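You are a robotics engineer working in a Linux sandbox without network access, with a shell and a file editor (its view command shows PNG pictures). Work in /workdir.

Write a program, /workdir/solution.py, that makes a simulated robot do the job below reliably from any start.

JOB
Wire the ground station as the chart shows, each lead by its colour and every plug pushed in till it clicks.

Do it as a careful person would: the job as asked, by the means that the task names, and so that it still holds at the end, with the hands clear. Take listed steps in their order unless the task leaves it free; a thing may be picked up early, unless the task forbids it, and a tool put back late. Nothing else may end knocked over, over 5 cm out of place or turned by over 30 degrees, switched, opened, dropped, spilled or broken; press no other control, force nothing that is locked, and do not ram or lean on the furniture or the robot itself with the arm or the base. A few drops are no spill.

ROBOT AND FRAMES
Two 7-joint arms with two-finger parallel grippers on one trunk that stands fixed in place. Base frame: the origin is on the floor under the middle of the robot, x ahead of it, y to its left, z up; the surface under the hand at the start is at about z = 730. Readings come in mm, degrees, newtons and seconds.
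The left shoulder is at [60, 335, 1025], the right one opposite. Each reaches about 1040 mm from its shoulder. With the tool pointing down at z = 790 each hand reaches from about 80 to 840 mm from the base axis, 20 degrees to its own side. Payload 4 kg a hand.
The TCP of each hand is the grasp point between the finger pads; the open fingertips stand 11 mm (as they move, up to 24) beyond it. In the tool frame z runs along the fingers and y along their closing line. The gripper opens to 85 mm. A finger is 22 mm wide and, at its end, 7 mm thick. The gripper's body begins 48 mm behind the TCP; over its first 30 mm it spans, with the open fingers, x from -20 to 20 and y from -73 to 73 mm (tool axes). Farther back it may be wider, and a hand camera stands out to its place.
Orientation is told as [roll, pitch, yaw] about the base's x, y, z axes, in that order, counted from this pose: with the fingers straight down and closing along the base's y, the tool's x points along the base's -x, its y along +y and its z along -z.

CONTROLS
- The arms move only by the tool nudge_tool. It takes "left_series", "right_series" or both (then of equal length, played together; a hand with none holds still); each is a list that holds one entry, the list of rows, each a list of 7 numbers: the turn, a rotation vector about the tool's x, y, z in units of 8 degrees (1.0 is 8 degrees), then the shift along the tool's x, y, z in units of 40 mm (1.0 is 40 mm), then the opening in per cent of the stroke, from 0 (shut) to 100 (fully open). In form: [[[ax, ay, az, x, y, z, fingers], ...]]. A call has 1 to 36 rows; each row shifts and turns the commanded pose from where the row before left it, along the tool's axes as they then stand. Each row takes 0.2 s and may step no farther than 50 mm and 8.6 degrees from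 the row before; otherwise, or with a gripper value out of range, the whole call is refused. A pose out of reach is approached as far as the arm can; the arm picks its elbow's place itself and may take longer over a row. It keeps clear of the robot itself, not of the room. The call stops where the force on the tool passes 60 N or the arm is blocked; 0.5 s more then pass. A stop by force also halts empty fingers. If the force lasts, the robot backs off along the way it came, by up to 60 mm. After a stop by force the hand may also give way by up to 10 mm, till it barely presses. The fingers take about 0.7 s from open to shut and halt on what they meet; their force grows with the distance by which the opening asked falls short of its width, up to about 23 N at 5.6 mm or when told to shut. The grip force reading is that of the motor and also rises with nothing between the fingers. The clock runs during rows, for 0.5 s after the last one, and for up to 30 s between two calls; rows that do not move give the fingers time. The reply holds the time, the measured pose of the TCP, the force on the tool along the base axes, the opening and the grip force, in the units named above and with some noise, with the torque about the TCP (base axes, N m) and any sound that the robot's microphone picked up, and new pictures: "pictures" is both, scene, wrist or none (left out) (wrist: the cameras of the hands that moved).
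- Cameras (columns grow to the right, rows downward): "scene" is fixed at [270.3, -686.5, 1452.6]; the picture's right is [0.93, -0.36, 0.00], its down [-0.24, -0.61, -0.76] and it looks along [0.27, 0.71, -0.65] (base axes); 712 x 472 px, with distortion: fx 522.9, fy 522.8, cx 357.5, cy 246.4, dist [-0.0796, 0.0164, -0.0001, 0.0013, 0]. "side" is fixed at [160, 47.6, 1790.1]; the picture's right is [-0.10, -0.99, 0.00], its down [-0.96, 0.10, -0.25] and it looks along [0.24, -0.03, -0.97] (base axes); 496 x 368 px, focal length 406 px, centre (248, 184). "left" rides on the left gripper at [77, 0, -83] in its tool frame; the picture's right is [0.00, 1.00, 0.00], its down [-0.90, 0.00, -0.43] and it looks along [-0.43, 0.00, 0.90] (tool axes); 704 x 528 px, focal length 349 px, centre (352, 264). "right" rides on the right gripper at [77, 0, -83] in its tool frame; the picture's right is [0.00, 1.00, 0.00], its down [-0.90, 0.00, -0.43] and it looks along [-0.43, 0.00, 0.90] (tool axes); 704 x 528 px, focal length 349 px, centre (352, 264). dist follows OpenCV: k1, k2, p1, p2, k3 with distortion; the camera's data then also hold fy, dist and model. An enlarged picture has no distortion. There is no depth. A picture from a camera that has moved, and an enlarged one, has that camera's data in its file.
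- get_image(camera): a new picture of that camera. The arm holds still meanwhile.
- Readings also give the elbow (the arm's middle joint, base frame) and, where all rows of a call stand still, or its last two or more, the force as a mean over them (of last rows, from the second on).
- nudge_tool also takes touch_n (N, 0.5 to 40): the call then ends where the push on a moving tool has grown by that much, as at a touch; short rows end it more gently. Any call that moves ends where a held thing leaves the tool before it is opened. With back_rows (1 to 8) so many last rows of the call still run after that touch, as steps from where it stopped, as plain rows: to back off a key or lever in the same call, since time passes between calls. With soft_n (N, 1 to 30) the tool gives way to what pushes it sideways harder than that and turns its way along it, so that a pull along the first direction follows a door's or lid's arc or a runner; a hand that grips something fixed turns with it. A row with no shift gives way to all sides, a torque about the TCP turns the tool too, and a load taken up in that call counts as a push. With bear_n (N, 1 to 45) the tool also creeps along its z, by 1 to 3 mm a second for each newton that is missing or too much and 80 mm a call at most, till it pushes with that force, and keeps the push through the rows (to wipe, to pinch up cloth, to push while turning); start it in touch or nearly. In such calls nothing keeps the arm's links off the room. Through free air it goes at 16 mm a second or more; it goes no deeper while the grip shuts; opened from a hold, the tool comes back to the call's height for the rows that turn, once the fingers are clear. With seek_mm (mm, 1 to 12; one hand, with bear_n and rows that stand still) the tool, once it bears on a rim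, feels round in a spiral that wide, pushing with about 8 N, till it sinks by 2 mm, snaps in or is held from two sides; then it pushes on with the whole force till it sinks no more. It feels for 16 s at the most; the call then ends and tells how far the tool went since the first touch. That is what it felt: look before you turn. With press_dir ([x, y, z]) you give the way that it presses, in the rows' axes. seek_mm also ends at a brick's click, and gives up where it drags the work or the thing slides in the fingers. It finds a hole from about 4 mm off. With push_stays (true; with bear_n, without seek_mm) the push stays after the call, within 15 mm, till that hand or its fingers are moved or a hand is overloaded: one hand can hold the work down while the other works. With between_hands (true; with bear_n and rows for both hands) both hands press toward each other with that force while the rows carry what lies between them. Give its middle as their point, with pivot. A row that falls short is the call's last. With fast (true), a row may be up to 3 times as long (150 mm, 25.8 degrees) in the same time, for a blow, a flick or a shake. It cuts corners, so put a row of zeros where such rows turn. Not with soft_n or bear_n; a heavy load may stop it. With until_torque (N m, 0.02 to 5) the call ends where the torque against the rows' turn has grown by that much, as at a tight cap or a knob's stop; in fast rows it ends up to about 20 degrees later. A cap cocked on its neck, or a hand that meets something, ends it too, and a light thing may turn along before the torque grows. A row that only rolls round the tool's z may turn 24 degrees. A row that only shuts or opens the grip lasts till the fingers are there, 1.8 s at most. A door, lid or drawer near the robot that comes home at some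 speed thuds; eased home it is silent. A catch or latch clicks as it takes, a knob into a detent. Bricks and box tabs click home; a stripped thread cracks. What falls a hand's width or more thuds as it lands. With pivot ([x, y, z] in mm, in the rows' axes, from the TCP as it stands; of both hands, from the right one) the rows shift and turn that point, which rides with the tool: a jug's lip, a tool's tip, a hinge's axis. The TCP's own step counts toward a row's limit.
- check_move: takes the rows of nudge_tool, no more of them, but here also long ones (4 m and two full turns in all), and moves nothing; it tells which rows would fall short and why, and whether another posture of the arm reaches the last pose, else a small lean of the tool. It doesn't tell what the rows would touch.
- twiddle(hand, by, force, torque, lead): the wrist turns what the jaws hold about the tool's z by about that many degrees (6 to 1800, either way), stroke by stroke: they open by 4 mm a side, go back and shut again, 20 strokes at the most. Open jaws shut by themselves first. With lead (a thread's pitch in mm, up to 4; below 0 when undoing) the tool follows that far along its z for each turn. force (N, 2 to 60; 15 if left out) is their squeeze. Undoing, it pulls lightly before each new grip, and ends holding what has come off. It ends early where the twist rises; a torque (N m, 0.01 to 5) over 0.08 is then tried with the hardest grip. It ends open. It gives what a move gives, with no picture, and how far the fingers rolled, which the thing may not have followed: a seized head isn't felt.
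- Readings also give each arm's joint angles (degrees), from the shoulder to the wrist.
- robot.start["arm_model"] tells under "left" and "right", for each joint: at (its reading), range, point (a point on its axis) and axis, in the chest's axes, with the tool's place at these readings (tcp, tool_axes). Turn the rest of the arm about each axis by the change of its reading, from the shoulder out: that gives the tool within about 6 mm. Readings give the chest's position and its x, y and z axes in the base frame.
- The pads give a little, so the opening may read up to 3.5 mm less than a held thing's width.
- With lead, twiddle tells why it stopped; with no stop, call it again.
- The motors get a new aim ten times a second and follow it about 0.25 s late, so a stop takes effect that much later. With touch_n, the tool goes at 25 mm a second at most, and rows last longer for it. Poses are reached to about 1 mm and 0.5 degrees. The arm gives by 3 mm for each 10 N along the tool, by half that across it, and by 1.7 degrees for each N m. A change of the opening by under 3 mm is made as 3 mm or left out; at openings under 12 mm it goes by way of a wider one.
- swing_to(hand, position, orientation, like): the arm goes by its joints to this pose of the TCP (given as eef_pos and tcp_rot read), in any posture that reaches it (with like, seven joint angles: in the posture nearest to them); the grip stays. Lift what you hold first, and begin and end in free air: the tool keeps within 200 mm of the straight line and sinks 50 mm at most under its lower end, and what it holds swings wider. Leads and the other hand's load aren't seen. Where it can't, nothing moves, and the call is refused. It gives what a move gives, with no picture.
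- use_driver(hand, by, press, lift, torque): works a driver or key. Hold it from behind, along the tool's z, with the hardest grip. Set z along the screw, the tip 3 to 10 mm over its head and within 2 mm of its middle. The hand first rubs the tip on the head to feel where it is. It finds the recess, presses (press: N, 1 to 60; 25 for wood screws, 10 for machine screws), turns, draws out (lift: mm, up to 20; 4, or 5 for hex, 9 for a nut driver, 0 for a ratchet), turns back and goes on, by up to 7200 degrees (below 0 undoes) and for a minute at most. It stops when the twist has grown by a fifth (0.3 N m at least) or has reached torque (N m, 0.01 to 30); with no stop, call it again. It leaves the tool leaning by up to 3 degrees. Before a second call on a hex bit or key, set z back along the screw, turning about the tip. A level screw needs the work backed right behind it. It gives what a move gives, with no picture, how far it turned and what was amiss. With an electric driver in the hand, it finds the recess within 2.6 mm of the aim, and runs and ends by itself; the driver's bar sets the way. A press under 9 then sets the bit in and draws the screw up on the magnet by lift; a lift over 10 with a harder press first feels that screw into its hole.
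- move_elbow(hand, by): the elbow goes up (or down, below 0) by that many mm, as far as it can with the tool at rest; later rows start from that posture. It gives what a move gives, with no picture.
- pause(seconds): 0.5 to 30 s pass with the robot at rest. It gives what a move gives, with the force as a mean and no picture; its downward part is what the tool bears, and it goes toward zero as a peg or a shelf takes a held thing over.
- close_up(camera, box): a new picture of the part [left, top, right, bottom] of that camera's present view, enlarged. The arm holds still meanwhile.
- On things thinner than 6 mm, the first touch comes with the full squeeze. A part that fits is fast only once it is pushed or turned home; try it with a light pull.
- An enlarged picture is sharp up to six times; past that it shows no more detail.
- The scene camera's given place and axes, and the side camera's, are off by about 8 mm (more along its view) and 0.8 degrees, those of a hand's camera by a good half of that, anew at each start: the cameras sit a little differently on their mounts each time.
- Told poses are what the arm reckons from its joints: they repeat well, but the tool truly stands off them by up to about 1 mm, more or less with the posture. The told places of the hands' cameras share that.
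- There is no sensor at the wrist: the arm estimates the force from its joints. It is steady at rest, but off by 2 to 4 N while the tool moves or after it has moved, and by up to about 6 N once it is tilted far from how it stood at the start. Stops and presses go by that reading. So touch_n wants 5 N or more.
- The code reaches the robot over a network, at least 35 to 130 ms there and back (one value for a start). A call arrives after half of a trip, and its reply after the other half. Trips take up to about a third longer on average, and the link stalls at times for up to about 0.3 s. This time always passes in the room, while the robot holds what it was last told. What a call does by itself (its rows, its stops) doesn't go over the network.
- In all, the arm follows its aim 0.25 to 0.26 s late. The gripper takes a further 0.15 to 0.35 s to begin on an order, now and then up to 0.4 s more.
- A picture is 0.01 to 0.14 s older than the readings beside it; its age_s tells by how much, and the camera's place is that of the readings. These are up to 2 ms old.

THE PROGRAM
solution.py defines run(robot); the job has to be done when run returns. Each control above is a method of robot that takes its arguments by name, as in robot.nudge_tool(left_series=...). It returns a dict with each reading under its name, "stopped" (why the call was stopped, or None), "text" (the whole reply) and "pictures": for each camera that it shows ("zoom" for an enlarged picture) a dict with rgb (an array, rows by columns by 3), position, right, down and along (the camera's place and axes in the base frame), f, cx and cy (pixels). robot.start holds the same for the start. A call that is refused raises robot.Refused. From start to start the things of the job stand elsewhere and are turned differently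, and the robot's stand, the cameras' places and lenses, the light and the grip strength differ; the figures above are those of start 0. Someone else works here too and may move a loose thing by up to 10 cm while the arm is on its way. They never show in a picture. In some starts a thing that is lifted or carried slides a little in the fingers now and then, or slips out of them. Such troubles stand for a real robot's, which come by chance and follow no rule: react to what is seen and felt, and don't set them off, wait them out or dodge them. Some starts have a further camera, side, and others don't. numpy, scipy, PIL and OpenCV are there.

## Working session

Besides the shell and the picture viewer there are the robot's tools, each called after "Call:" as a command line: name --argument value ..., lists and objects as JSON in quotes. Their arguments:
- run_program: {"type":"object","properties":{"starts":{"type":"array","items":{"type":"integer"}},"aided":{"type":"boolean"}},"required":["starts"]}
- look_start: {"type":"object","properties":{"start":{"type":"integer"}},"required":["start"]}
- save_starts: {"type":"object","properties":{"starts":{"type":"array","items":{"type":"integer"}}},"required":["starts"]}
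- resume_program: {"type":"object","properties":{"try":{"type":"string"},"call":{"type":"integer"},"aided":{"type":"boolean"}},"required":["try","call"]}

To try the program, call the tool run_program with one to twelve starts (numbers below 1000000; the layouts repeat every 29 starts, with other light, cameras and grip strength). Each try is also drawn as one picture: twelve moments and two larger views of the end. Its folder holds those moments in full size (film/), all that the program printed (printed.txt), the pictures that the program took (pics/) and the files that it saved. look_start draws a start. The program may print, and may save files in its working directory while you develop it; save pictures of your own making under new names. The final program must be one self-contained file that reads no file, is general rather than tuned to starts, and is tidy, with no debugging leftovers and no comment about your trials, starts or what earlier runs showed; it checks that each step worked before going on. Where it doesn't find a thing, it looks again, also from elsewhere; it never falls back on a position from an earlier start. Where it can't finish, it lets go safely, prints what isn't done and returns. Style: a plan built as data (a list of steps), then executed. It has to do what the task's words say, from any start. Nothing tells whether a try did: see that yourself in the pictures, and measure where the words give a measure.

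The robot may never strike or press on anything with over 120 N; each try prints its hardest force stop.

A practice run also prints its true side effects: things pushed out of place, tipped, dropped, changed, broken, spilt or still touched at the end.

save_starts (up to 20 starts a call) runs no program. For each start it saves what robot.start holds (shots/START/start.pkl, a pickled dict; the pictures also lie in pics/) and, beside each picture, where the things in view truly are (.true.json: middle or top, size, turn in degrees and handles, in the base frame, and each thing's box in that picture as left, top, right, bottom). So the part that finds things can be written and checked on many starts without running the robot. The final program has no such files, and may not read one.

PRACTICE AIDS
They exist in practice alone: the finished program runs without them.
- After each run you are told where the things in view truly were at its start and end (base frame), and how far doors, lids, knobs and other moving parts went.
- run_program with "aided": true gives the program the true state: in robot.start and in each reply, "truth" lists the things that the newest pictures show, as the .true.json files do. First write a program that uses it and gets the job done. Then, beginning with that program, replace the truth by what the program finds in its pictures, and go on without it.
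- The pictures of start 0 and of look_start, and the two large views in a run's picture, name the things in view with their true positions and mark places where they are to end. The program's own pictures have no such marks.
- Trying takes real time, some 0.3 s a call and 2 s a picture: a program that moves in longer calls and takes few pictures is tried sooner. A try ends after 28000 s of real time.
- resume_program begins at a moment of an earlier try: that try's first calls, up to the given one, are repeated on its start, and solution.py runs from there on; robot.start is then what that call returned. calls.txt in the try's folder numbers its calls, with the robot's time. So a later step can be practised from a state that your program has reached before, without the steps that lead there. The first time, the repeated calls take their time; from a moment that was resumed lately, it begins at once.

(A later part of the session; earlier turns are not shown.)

View /tmp/m1.png

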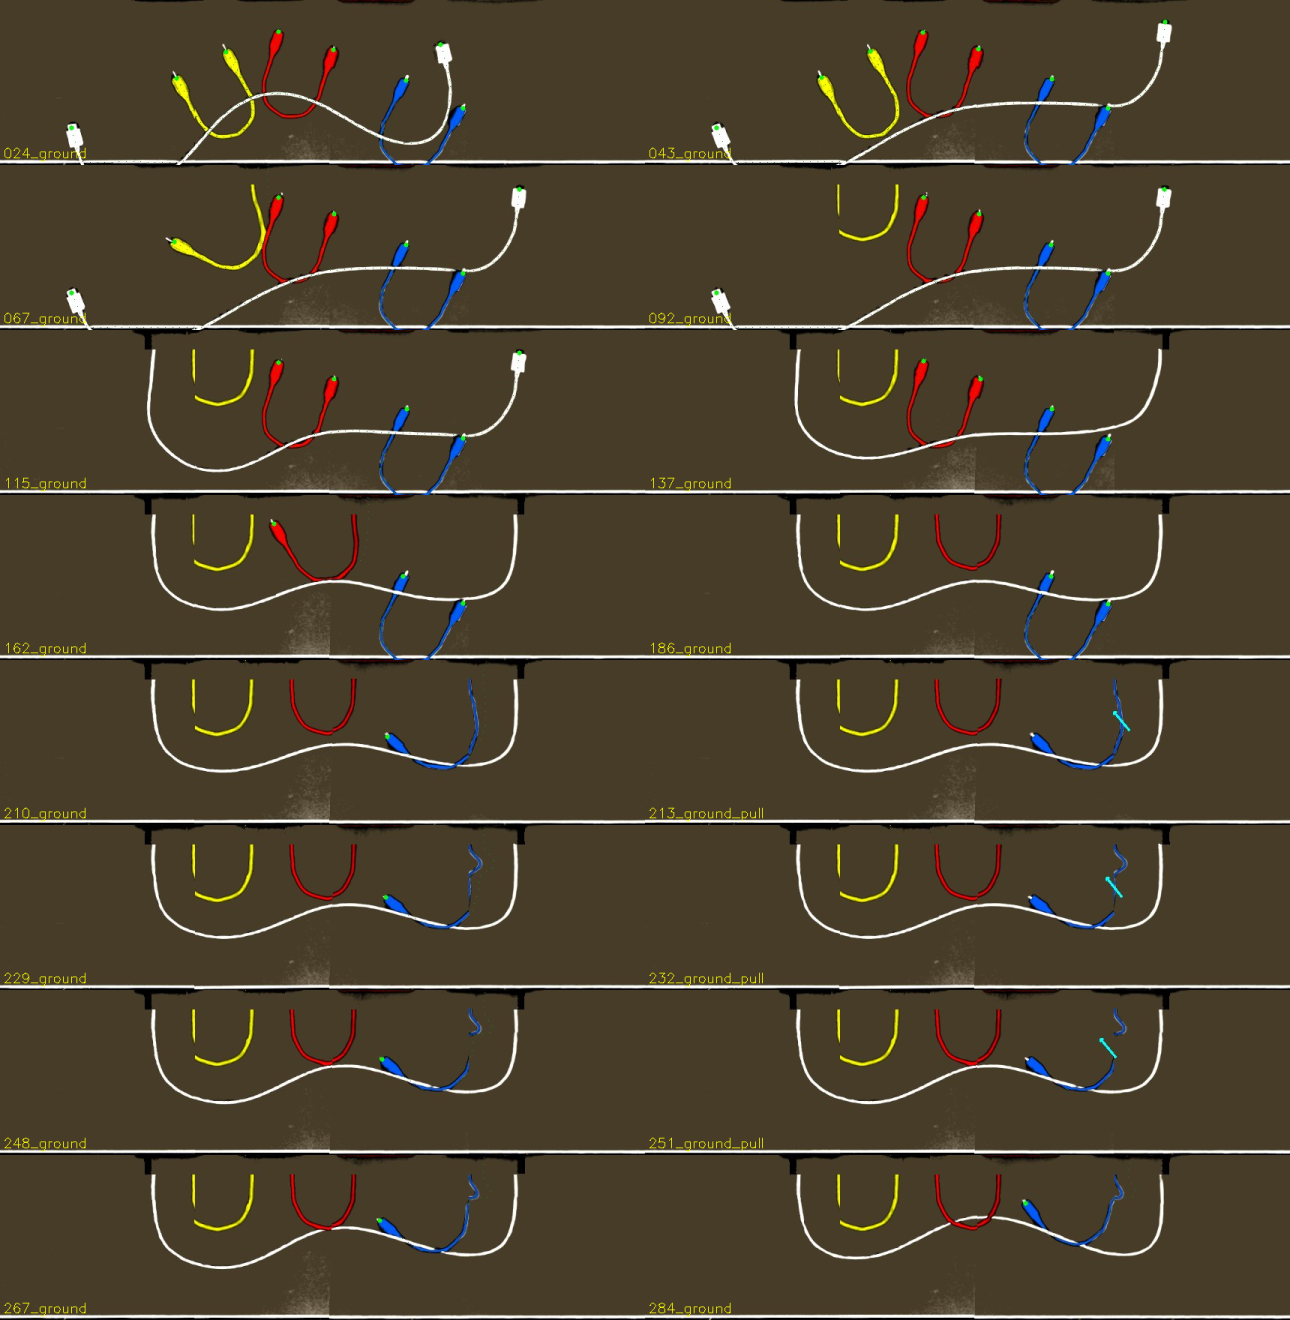

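View /tmp/m.png

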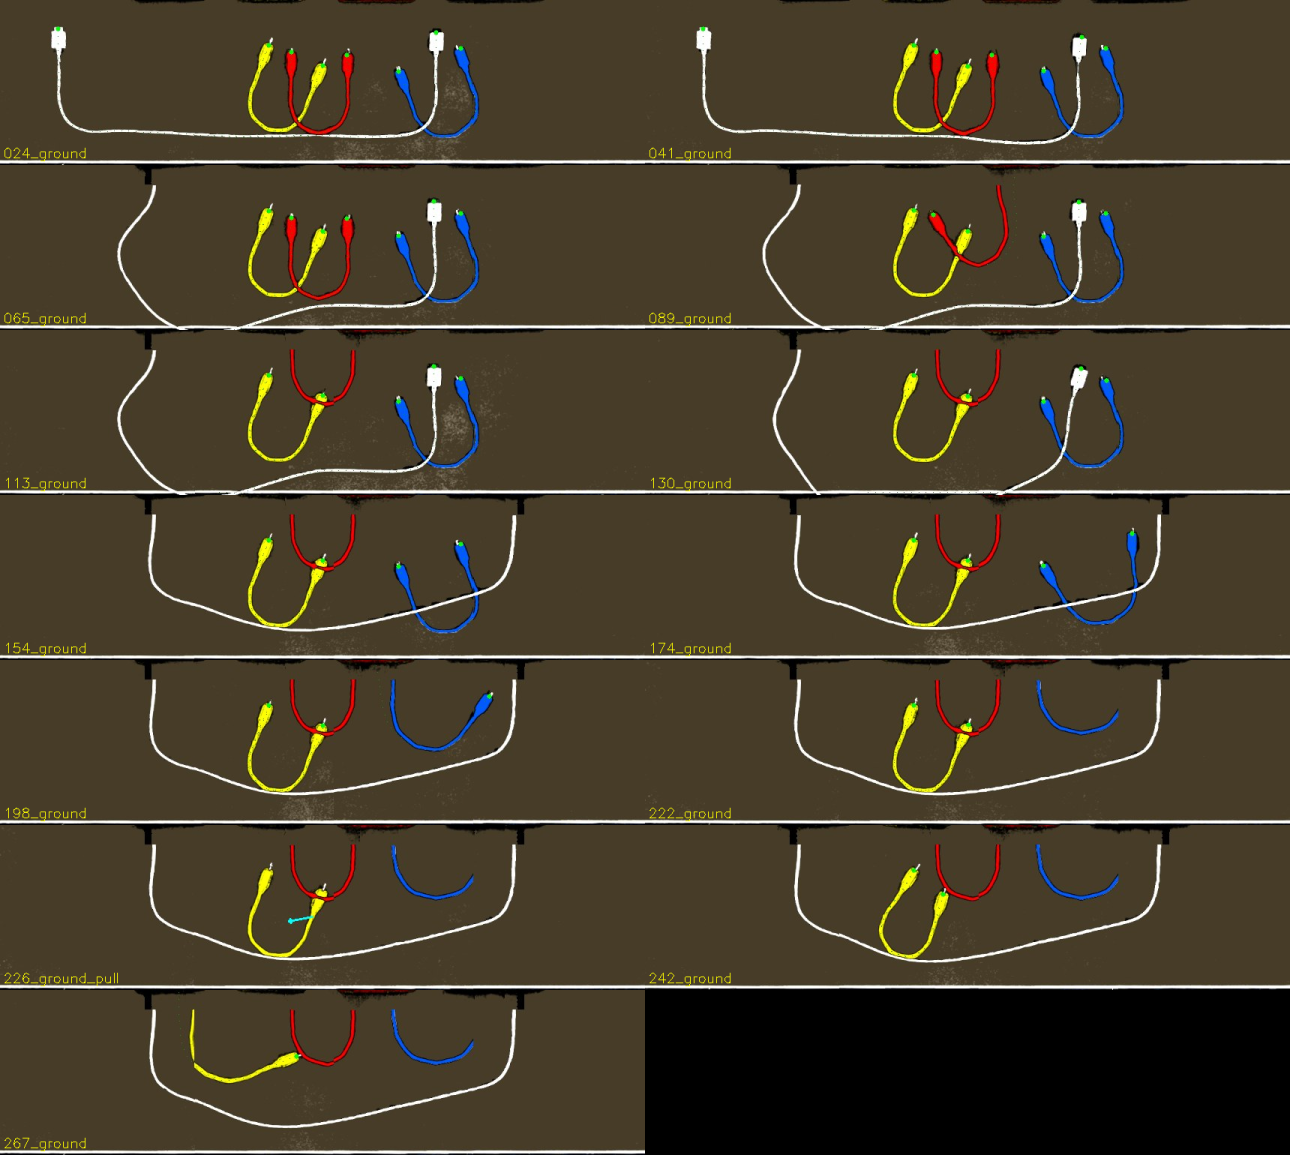

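```bash
cd /workdir && wc -l src/*.py && cat src/a_head.py src/b_vision.py
```

```text
  148 src/a_head.py
  433 src/b_vision.py
  219 src/c_robot.py
  300 src/d_plan.py
  361 src/e_job.py
   86 src/z_debug.py
 1547 total
"""Wire the ground station as its chart shows.

The hand cameras find the row of sockets and are calibrated on it. The plan, a list of steps, then takes
each plug from the table, measures it in the fingers against its socket and pushes it in till it clicks.

Poses are 4 x 4 matrices, lengths mm, angles degrees. Work is planned in the station frame: its origin is
on the table below the leftmost socket, x points into the units' fronts, y to the left and z up. A plug's
frame lies in the middle of its body, with x toward the pin.
"""
import itertools
from collections import Counter, namedtuple
from contextlib import contextmanager

import cv2
import numpy as np
from numpy.linalg import inv, norm
from scipy import ndimage
from scipy.optimize import least_squares
from scipy.spatial.transform import Rotation

# ---------------------------------------------------------------- the job and its parts

CHART = {
    "yellow": ("recorder AV IN", "receiver AV OUT"),
    "red": ("receiver 12 V", "battery OUT A"),
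    "blue": ("battery OUT B", "monitor 12 V"),
    "white": ("recorder SCREEN", "monitor VIDEO"),
}

Socket = namedtuple("Socket", "y shape")
SOCKETS = {
    "recorder SCREEN": Socket(0, "slot"),
    "recorder AV IN": Socket(-60, "round"),
    "receiver AV OUT": Socket(-170, "round"),
    "receiver 12 V": Socket(-230, "round"),
    "battery OUT A": Socket(-345, "round"),
    "battery OUT B": Socket(-405, "round"),
    "monitor 12 V": Socket(-540, "round"),
    "monitor VIDEO": Socket(-610, "slot"),
}
ROW_MIDDLE = -305.0
SOCKET_Z = 40.0
TABLE_Z = 730.0

# The grey rim round a socket and the hole in it, each as half width, half height and corner radius.
RIMS = {"round": ((7.75, 7.75, 7.75), (2.8, 2.8, 2.8)), "slot": ((12.0, 7.1, 2.0), (8.0, 3.0, 0.5))}

# The units as boxes: lowest and highest corner.
UNITS = [
    ((0, -88, 0), (76, 28, 70)),          # recorder
    ((0, -258, 0), (76, -142, 70)),       # receiver
    ((50, -255, 70), (76, -145, 125)),    # its aerials
    ((0, -438, 0), (96, -312, 80)),       # battery
    ((0, -659, 0), (50, -491, 186)),      # monitor
    ((-20, -659, 72), (0, -491, 186)),    # its hood
]

# Each lead with the width and height of its plugs' bodies and the lengths of their pins and of its cord.
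Lead = namedtuple("Lead", "colour width height pin cord")
LEADS = {lead.colour: lead for lead in (
    Lead("yellow", 13, 13, 14, 240),
    Lead("red", 13, 13, 10, 240),
    Lead("blue", 13, 13, 10, 255),
    Lead("white", 21, 12, 9, 800),
)}
BODY = 14.0      # from a plug's middle to either end of its body
TAIL = 24.0      # from its middle to the end of the strain relief


class Trouble(Exception):
    """A step did not work out."""


# ---------------------------------------------------------------- geometry

def pose(position=(0, 0, 0), roll=0.0, pitch=0.0, yaw=0.0):
    matrix = np.eye(4)
    matrix[:3, :3] = Rotation.from_euler("xyz", [roll, pitch, yaw], degrees=True).as_matrix()
    matrix[:3, 3] = position
    return matrix


def twist(values):
    """The small displacement given as a shift and three angles."""
    return pose(values[:3], *values[3:])


def shifted(matrix, shift):
    return pose(shift) @ matrix


def apply(matrix, points):
    return np.asarray(points, float) @ matrix[:3, :3].T + matrix[:3, 3]


def heading(matrix):
    return float(np.degrees(np.arctan2(matrix[1, 0], matrix[0, 0])))


def wrapped(angle):
    return (angle + 180.0) % 360.0 - 180.0


def turn_between(first, second):
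    """The rotation vector from one pose to another, in the first one's axes."""
    return Rotation.from_matrix(first[:3, :3].T @ second[:3, :3]).as_rotvec(degrees=True)


def between(first, second, count):
    """So many even steps from one pose to another, the first pose left out."""
    turn = turn_between(first, second)
    steps = []
    for part in np.arange(1, count + 1) / count:
        step = np.eye(4)
        step[:3, :3] = first[:3, :3] @ Rotation.from_rotvec(turn * part, degrees=True).as_matrix()
        step[:3, 3] = first[:3, 3] + part * (second[:3, 3] - first[:3, 3])
        steps.append(step)
    return steps


def sampled(way, step, turn):
    """The poses along a way, at most so many mm and degrees apart, its first pose left out."""
    poses = []
    for first, second in zip(way, way[1:]):
        count = max(norm(second[:3, 3] - first[:3, 3]) / step, norm(turn_between(first, second)) / turn, 1)
        poses += between(first, second, int(np.ceil(count)))
    return poses


def lattice(xs, ys, zs):
    return np.stack(np.meshgrid(xs, ys, zs, indexing="ij"), -1).astype(float)


def box_distance(points, low, high):
    """Signed distance of points from a box."""
    beyond = np.maximum(np.subtract(low, points), np.subtract(points, high))
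    return norm(np.maximum(beyond, 0), axis=-1) + np.minimum(beyond.max(-1), 0)


def socket_point(name):
    return np.array([0.0, SOCKETS[name].y, SOCKET_Z])


def plug_before(point, gap):
    """A plug in line with the socket at this point, its body so far from the unit's front."""
    return pose(np.subtract(point, (BODY + gap, 0, 0)))


# ---------------------------------------------------------------- pictures

class View:
    """A picture with its camera's pose (x right, y down, z along the view)."""

    def __init__(self, picture, side, frame, mount):
        self.rgb = np.asarray(picture["rgb"])
        self.side = side
        self.focal = float(picture["f"])
        self.centre = np.array([picture["cx"], picture["cy"]]) - 0.5
        axes = np.array([picture["right"], picture["down"], picture["along"]]).T
        self.told = pose(picture["position"])
        self.told[:3, :3] = Rotation.from_matrix(axes).as_matrix()
        self.place(frame, mount)

    def place(self, frame, mount):
        self.pose = inv(frame) @ self.told @ mount
        self.eye = self.pose[:3, 3]

    def project(self, points):
        seen = (np.asarray(points, float) - self.eye) @ self.pose[:3, :3]
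        return seen[..., :2] / np.maximum(seen[..., 2:], 1e-3) * self.focal + self.centre

    def scale(self, point):
        """Pixels per mm at a point."""
        return self.focal / max((point - self.eye) @ self.pose[:3, 2], 1.0)

    def hit(self, pixel, axis, level):
        """Where a pixel's ray meets the plane on which one coordinate has this level."""
        ray = self.pose[:3, :3] @ np.append((pixel - self.centre) / self.focal, 1.0)
        return self.eye + ray * (level - self.eye[axis]) / ray[axis]

    def shows(self, pixels, margin=0):
        size = np.array(self.rgb.shape[1::-1])
        return np.all((pixels >= margin) & (pixels < size - 1 - margin), axis=-1)

    def sample(self, image, points):
        return lookup(image, self.project(points))

    def greyness(self):
        return self.rgb.min(2).astype(np.float32)


def lookup(image, pixels):
    pixels = np.clip(pixels, -1e4, 1e4).astype(np.float32)
    return cv2.remap(image, pixels[..., 0], pixels[..., 1], cv2.INTER_LINEAR)


def table_colour(view):
    """The colour of the bare table in a picture, or None if it shows too little of it."""
    pixels = view.rgb[::3, ::3].reshape(-1, 3) + 6.0
    red, blue = np.log(pixels[:, 0] / pixels[:, 1]), np.log(pixels[:, 2] / pixels[:, 1])
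    beige = (red > -0.05) & (red < 0.35) & (blue > -0.6) & (red - blue > 0.08) & (pixels[:, 1] > 45)
    return np.median(pixels[beige], 0) if beige.mean() > 0.05 else None


def colour_maps(view, table):
    """How much each pixel looks like each lead and like the table, from 0 to 1."""
    relative = np.log((cv2.GaussianBlur(view.rgb.astype(np.float32), (0, 0), 0.7) + 6) / np.float32(table))
    red, light, blue = relative[..., 0] - relative[..., 1], relative[..., 1], relative[..., 2] - relative[..., 1]
    cool = blue - red

    def ramp(values, none, full):
        return np.clip((values - none) / (full - none), 0, 1).astype(np.float32)

    return {
        "yellow": ramp(blue, -0.15, -0.7) * ramp(red, 0.5, 0.3) * ramp(red, -0.35, -0.2),
        "red": ramp(red, 0.2, 0.9) * ramp(blue + 0.1 * red, -0.3, -0.1),
        "blue": ramp(cool, 0.55, 1.15),
        "white": ramp(cool, 0.04, 0.18) * ramp(light + blue, -0.15, 0.25) * ramp(cool, 0.8, 0.55),
        "table": ramp(np.hypot(red, blue), 0.2, 0.1) * ramp(light + blue, 0.45, 0.3) * ramp(light, -1.2, -0.9),
    }


def find_edges(image, pixels, normals, reach, blur):
    """How far along each normal the image falls most steeply, and by how much it falls there."""
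    steps = np.arange(-reach - 2 * blur, reach + 2 * blur + 0.25, 0.5)
    profiles = lookup(image, pixels[:, None] + steps[None, :, None] * normals[:, None])
    fall = -ndimage.gaussian_filter1d(profiles, 2 * blur, axis=1, order=1, mode="nearest") * 5 * blur
    best = np.argmax(fall * np.exp(-0.5 * (steps / reach) ** 2), axis=1).clip(1, len(steps) - 2)
    before, peak, after = (fall[np.arange(len(best)), best + k] for k in (-1, 0, 1))
    offset = (0.5 * (before - after) / np.minimum(before - 2 * peak + after, -1e-6)).clip(-1, 1)
    return steps[best] + 0.5 * offset, peak


# ---------------------------------------------------------------- sockets

def rounded_distance(ys, zs, shape):
    """Signed distance from a rectangle with round corners."""
    width, height, radius = shape
    dy, dz = abs(ys) - width + radius, abs(zs) - height + radius
    return np.hypot(np.maximum(dy, 0), np.maximum(dz, 0)) + np.minimum(np.maximum(dy, dz), 0) - radius


def rim_template(shape, pitch):
    rim, hole = RIMS[shape]
    ys, zs = (np.arange(-int((half + 3) / pitch), int((half + 3) / pitch) + 1) * pitch for half in rim[:2])
    ys, zs = np.meshgrid(ys, zs, indexing="ij")
    inside = np.minimum(-rounded_distance(ys, zs, rim), rounded_distance(ys, zs, hole))
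    return np.clip(0.5 + inside / 2, 0, 1).astype(np.float32)


def rim_likeness(view, grey, shape, x, ys, zs):
    """How well a socket's rim fits at each place of an upright plane."""
    template = rim_template(shape, ys[1] - ys[0])
    patch = view.sample(grey, lattice([x], ys, zs)[0])
    likeness = cv2.matchTemplate(patch, template, cv2.TM_CCOEFF_NORMED)
    return np.pad(likeness, [(size // 2, size // 2) for size in template.shape])


def socket_candidates(view):
    """Everything in a picture that looks like a socket, as (shape, point at the sockets' height)."""
    grey = view.greyness()
    xs = view.eye[0] + np.arange(60, 520, 6.0)
    ys = view.eye[1] + np.arange(-420, 420, 0.8)
    zs = SOCKET_Z + np.arange(-16, 16, 0.8)
    found = []
    for shape in RIMS:
        likeness = np.array([rim_likeness(view, grey, shape, x, ys, zs) for x in xs])
        best = likeness.max(2)
        for i, j in zip(*np.nonzero((best == ndimage.maximum_filter(best, (13, 25))) & (best > 0.78))):
            pixel = view.project([xs[i], ys[j], zs[likeness[i, j].argmax()]])
            found.append((shape, view.hit(pixel, 2, SOCKET_Z)))
    return found


def match_row(candidates):
    """The pose of the row of sockets that explains most candidates, and how many sockets it explains."""
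    best, best_score, best_count = None, 0.0, 0
    points = np.array([point for _, point in candidates]).reshape(-1, 3)
    model = np.array([socket_point(name) for name in SOCKETS])
    unlike = np.array([[shape != socket.shape for shape, _ in candidates] for socket in SOCKETS.values()])
    for i, j in itertools.permutations(range(len(points)), 2):
        span = points[i] - points[j]
        yaw = np.degrees(np.arctan2(-span[0], span[1]))
        for a, b in itertools.combinations(range(len(model)), 2):
            if abs(yaw) > 30 or unlike[a, i] or unlike[b, j] or abs(norm(span) - model[a, 1] + model[b, 1]) > 20:
                continue
            row = pose((points[i] + points[j]) / 2, yaw=yaw) @ pose(-(model[a] + model[b]) / 2)
            misses = (norm(apply(row, model)[:, None] - points, axis=2) + 1e3 * unlike).min(1)
            score = np.maximum(1 - (misses / 25) ** 2, 0).sum()
            if score > best_score:
                best, best_score, best_count = row, score, int((misses < 20).sum())
    return best, best_count


def trace_rim(view, shape, point, reach=1.5):
    """The middle of the socket's rim near a point of the units' front, or None if too little of it shows."""
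    width, height, radius = RIMS[shape][0]
    angles = np.radians(np.arange(0, 360, 7.5))
    rays = np.stack([0 * angles, np.cos(angles), np.sin(angles)], 1)
    radii = np.arange(5, 15, 0.02)
    distance = rounded_distance(rays[:, 1:2] * radii, rays[:, 2:3] * radii, (width, height, radius))
    rim = rays * radii[abs(distance).argmin(1)][:, None]
    along = np.roll(rim, -1, 0) - np.roll(rim, 1, 0)
    outward = np.cross(along, [1, 0, 0]) / norm(along, axis=1, keepdims=True)
    grey = view.greyness()
    point = np.array(point, float)
    for reach in (reach, 1.0, 0.8):
        pixels = view.project(point + rim)
        normals = view.project(point + rim + outward) - pixels
        stretch = norm(normals, axis=1)
        offsets, falls = find_edges(grey, pixels, normals / stretch[:, None], max(reach * stretch.mean(), 1.5),
                                    max(0.15 * stretch.mean(), 0.7))
        offsets = offsets / stretch
        good = view.shows(pixels, 3) & (falls > max(0.4 * np.percentile(falls, 80), 8))
        if good.mean() < 0.4:
            return None
        fit = least_squares(lambda v: np.append(outward[good, 1:] @ v[:2] + v[2] - offsets[good], v[2]),
                            np.zeros(3), loss="cauchy", f_scale=0.2)
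        point[1:] += fit.x[:2]
    return point if (abs(fit.fun[:-1]) < 0.5).sum() > 0.4 * len(rim) else None


def sight_socket(view, name, reach):
    """Where a socket shows within reach of its expected place, as a point of the units' front, or None."""
    shape, point = SOCKETS[name].shape, socket_point(name)
    if not view.shows(view.project(point), 10):
        return None
    ys = point[1] + np.arange(-reach - 16, reach + 16, 0.5)
    zs = point[2] + np.arange(-reach - 12, reach + 12, 0.5)
    likeness = rim_likeness(view, view.greyness(), shape, 0, ys, zs)
    j, k = np.unravel_index(likeness.argmax(), likeness.shape)
    return trace_rim(view, shape, (0, ys[j], zs[k])) if likeness[j, k] > 0.75 else None


def calibrate(views, frame, mounts, reach):
    """Fit the station's frame and both cameras' mounts to the sockets in the views.

    Returns the frame, the mounts and the number of sightings per camera that agree with them.
    """
    sightings = []
    for view in views:
        view.place(frame, mounts[view.side])
        seen = {name: sight_socket(view, name, reach) for name in SOCKETS}
        seen = {name: point for name, point in seen.items() if point is not None}
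        if seen:
            sightings.append((view, np.array([socket_point(name) for name in seen]), view.project(list(seen.values()))))

    def unpack(values):
        return frame @ pose(values[:3], yaw=values[3]), {"left": twist(values[4:10]), "right": twist(values[10:])}

    def misses(values):
        new_frame, new_mounts = unpack(values)
        result = []
        for view, points, pixels in sightings:
            view.place(new_frame, new_mounts[view.side])
            result.append((view.project(points) - pixels) * norm(points - view.eye, axis=1)[:, None] / view.focal)
        return result

    def residuals(values):
        height = (unpack(values)[0][2, 3] - TABLE_Z) / 0.25
        return np.concatenate([miss.ravel() / 0.5 for miss in misses(values)]
                              + [values[4:] / np.tile([4, 4, 6, 0.4, 0.4, 0.4], 2), 0.01 * values[:4], [height]])

    fit = least_squares(residuals, np.zeros(16), loss="soft_l1")
    counts = dict.fromkeys(mounts, 0)
    for (view, _, _), miss in zip(sightings, misses(fit.x)):
        counts[view.side] += int((norm(miss, axis=1) < 1.5).sum())
    note("calib", np.round(fit.x[4:], 2), counts, len(fit.fun) // 2 - 8, np.concatenate(misses(fit.x)).std())
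    return *unpack(fit.x), counts


# ---------------------------------------------------------------- plugs

def plug_solids(lead):
    """Points that span a plug's body, its strain relief and the start of its cord."""
    radius = 1.8
    ball = lattice(*[np.linspace(0, 1, 4)] * 3).reshape(-1, 3)
    ball = ball[ball.max(1) == 1]
    corner = np.array([BODY, lead.width / 2, lead.height / 2]) - radius + radius * ball / norm(ball, axis=1)[:, None]
    body = np.concatenate([corner * signs for signs in itertools.product((-1, 1), repeat=3)])
    angles = np.radians(np.arange(0, 360, 15))

    def circle(x, size):
        return np.stack([x + 0 * angles, size * np.cos(angles), size * np.sin(angles)], 1)

    return (body, np.concatenate([circle(-BODY, 4.2), circle(-TAIL, 2.7)]),
            np.concatenate([circle(2 - TAIL, 2.8), circle(-TAIL - 20, 5)]))


def hull_of(pixels):
    return cv2.convexHull(np.clip(pixels, -1e4, 1e4).astype(np.float32))


def silhouette(view, solids, plug):
    """Points of the plug, in its own frame, that lie on its outline in a view, and the outward normals."""
    scale = view.scale(plug[:3, 3])
    shown = [view.project(apply(plug, solid)) for solid in solids]
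    hulls = [hull_of(pixels) for pixels in shown]
    points, normals = [], []
    for index in (0, 1):
        order = cv2.convexHull(shown[index].astype(np.float32), returnPoints=False)[:, 0]
        order = np.append(order, order[0])
        corners = shown[index][order]
        sides = np.diff(corners, axis=0)
        run = np.append(0, np.cumsum(norm(sides, axis=1)))
        for length in np.arange(0, run[-1], 0.8 * scale):
            k = np.searchsorted(run, length, side="right") - 1
            part = (length - run[k]) / (run[k + 1] - run[k])
            pixel = corners[k] + part * sides[k]
            if all(cv2.pointPolygonTest(hull, tuple(pixel), True) < -0.7 * scale
                   for other, hull in enumerate(hulls) if other != index):
                points.append((1 - part) * solids[index][order[k]] + part * solids[index][order[k + 1]])
                normals.append(np.array([sides[k, 1], -sides[k, 0]]) / norm(sides[k]))
    return np.array(points).reshape(-1, 3), np.array(normals).reshape(-1, 2)


def fit_plug(sights, lead, guess, spread, reaches):
    """Fit a plug to its outline in one or more sights.

    The spread tells how far the guess may be off along and about the plug's axes. Returns the pose and the
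    share of the outline that was found in the worst view.
    """
    solids = plug_solids(lead)
    values = np.zeros(6)
    for reach in reaches:
        plug, edges = guess @ twist(values), []
        for view, maps, _ in sights:
            points, normals = silhouette(view, solids, plug)
            if len(points) < 10:
                return guess, 0.0
            scale = view.scale(plug[:3, 3])
            pixels = view.project(apply(plug, points))
            offsets, falls = find_edges(maps[lead.colour], pixels, normals, max(reach * scale, 1.5), max(0.2 * scale, 0.8))
            good = view.shows(pixels, 2) & (falls > 0.25)
            edges.append((view, scale, points, normals, pixels + offsets[:, None] * normals, good))

        def misses(values):
            plug = guess @ twist(values)
            return [(((view.project(apply(plug, points)) - found) * normals).sum(1) / scale)[good]
                    for view, scale, points, normals, found, good in edges]

        def residuals(values):
            width = 0.25 * reach
            softened = [np.sign(miss) * np.sqrt(np.log1p((miss / width) ** 2)) * width / 0.5 for miss in misses(values)]
            return np.concatenate(softened + [values / spread])

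        values = least_squares(residuals, values, method="lm").x
    shares = [(abs(miss) < 0.6).sum() / len(edge[2]) for miss, edge in zip(misses(values), edges)]
    note_fit(sights, lead, guess, guess @ twist(values), edges, shares)
    return guess @ twist(values), min(shares)


def plug_pattern(lead, yaw, pitch):
    """Weights whose sum over a colour map seen from above is near 1 on a plug with this heading."""
    steps = np.arange(-40, 40.1, pitch)
    local = apply(pose(yaw=-yaw), lattice(steps, steps, [0])[:, :, 0])
    x, y, half = local[..., 0], abs(local[..., 1]), lead.width / 2
    parts = [
        (0.4, (abs(x) < BODY - 2) & (y < half - 1)),
        (0.35, (abs(x) < BODY - 2) & (y < half - 1) & (y > half - 3.5)),
        (0.25, (x < -BODY - 2) & (x > -34) & (y < 1.8)),
        (-0.5, (abs(x) < BODY) & (y > half + 4) & (y < half + 8)),
        (-0.35, (x > BODY + 4) & (x < BODY + 16) & (y < half)),
        (-0.3, (x < -BODY - 5) & (x > -30) & (y > 5.5) & (y < half + 4)),
    ]
    return sum(weight * part / part.sum() for weight, part in parts).astype(np.float32)


Sight = namedtuple("Sight", "view maps usable")


def other_leads(maps, colour):
    return np.max([maps[other] for other in LEADS if other != colour], 0)


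class Ground:
    """A patch of the table seen from above, as colour maps."""

    def __init__(self, sights, low, high, pitch, level=6.0):
        """Each place is taken from the sight that sees it most steeply."""
        self.low, self.pitch = np.array(low, float), pitch
        self.points = lattice(np.arange(low[0], high[0], pitch), np.arange(low[1], high[1], pitch), [level])[:, :, 0]
        self.maps = {name: np.zeros(self.points.shape[:2], np.float32) for name in sights[0].maps}
        nearest = np.full(self.points.shape[:2], np.inf)
        for view, maps, usable in sights:
            pixels = view.project(self.points)
            distance = norm(self.points[..., :2] - view.eye[:2], axis=-1)
            better = (lookup(usable, pixels) > 0.99) & (distance < nearest)
            nearest[better] = distance[better]
            for name, image in maps.items():
                self.maps[name][better] = lookup(image, pixels)[better]

    def read(self, image, points):
        cells = (np.asarray(points)[..., :2] - self.low) / self.pitch
        return ndimage.map_coordinates(image, np.moveaxis(cells, -1, 0), order=1, mode="nearest")

    def distance_from(self, mask):
        return cv2.distanceTransform((~mask).astype(np.uint8), cv2.DIST_L2, 5) * self.pitch

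    def plugs(self, colour, count):
        """The likeliest plugs of a colour, as (score, pose), the best first."""
        lead = LEADS[colour]
        yaws = np.arange(-180, 180, 7.5)
        scores = np.array([cv2.filter2D(self.maps[colour], -1, plug_pattern(lead, yaw, self.pitch),
                                        borderType=cv2.BORDER_CONSTANT) for yaw in yaws])
        best, found = scores.max(0), []
        for _ in range(count):
            at = np.unravel_index(best.argmax(), best.shape)
            plug = pose((*self.points[at][:2], lead.height / 2), yaw=yaws[scores[:, at[0], at[1]].argmax()])
            found.append((float(best[at]), plug))
            local = apply(inv(plug), self.points)
            best[(abs(local[..., 0] + 3) < 28) & (abs(local[..., 1]) < lead.width - 2)] = 0
        return found


def seat_gap(sight, colour, socket):
    """How far the body of the plug in a socket stands off the unit, or None if no plug shows there."""
    lead, y = LEADS[colour], SOCKETS[socket].y
    half = lead.width / 2 + 4
    ground = Ground([sight], (-55, y - half), (-8, y + half), 0.25, SOCKET_Z - lead.height / 2)
    xs = ground.points[:, 0, 0]
    widths = ndimage.uniform_filter1d(ground.maps[colour].sum(1) * ground.pitch, 3)
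    full = np.percentile(widths, 80)
    note("seat", socket, full, np.round(widths[::8], 1))
    if full < 0.7 * lead.width:
        return None
    body = ndimage.binary_opening(widths > full - (lead.width - 8.4) / 2, np.ones(12))
    gap = -xs[body.argmax()] - 2 * BODY
    return float(gap) if body.any() and gap < lead.pin + 2 else None


# ---------------------------------------------------------------- cords

LINK = 4.0               # between the points of a traced cord


def trace_cord(sight, colour, plug):
    """The middle line of a lead, from a plug's front on for as far as it shows (a beam search)."""
    view, maps, _ = sight
    worth = cv2.GaussianBlur(np.minimum(maps[colour] + 0.5 * other_leads(maps, colour), 1), (0, 0), 0.8) - 0.55
    axis = apply(plug, lattice(np.arange(BODY, -TAIL, -LINK), [0], [0]).reshape(-1, 3))
    paths = np.array([[view.hit(pixel, 2, 4.0) for pixel in view.project(axis)]])
    angles, scores = np.radians([heading(plug) + 180]), np.zeros(1)
    bends = np.radians(np.arange(-24, 25, 4))
    best, best_score = paths[0], 0.0
    while paths.shape[1] * LINK < LEADS[colour].cord + 2 * (BODY + TAIL) and scores[0] > best_score - 3:
        angles = angles[:, None] + bends
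        points = paths[:, -1:] + LINK * np.stack([np.cos(angles), np.sin(angles), 0 * angles], -1)
        scores = (scores[:, None] + view.sample(worth, points) - 1.5 * bends ** 2 - (points[..., 0] > 0)).ravel()
        angles, points = angles.ravel(), points.reshape(-1, 3)
        order = np.argsort(-scores)
        cells = np.round(np.column_stack([points[order, :2] / 1.5, angles[order] / 0.12]))
        keep = order[np.sort(np.unique(cells, axis=0, return_index=True)[1])[:150]]
        paths = np.concatenate([paths[keep // len(bends)], points[keep, None]], 1)
        angles, scores = angles[keep], scores[keep]
        if scores[0] > best_score:
            best, best_score = paths[0], scores[0]
    return best


def covers(sight, colour, cord):
    """The leads that lie over a traced cord, each with how far along the cord it first does."""
    points = ndimage.map_coordinates(cord, np.meshgrid(np.arange(1, len(cord) - 2, 1 / LINK), range(3)), order=1).T
    shown = {name: sight.view.sample(image, points[None])[0] for name, image in sight.maps.items()}
    hidden = {other: (shown[colour] < 0.4) & (shown[other] > 0.5) for other in LEADS if other != colour}
    return {other: LINK + float(where.argmax()) for other, where in hidden.items() if where.sum() > 1}


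def dragged(chain, index, shifts):
    """The shapes that a chain takes when one of its points is pulled by each of the shifts and the rest trails."""
    link = norm(chain[1] - chain[0])
    chains = np.repeat(chain[None], len(shifts), 0)
    pairs = [(k + 1, k) for k in reversed(range(index))] + [(k - 1, k) for k in range(index + 1, len(chain))]
    for _ in range(16):
        chains[:, index] += shifts / 16
        for ahead, behind in pairs:
            span = chains[:, behind] - chains[:, ahead]
            chains[:, behind] = chains[:, ahead] + span * link / np.maximum(norm(span, axis=1, keepdims=True), link)
    return chains
```

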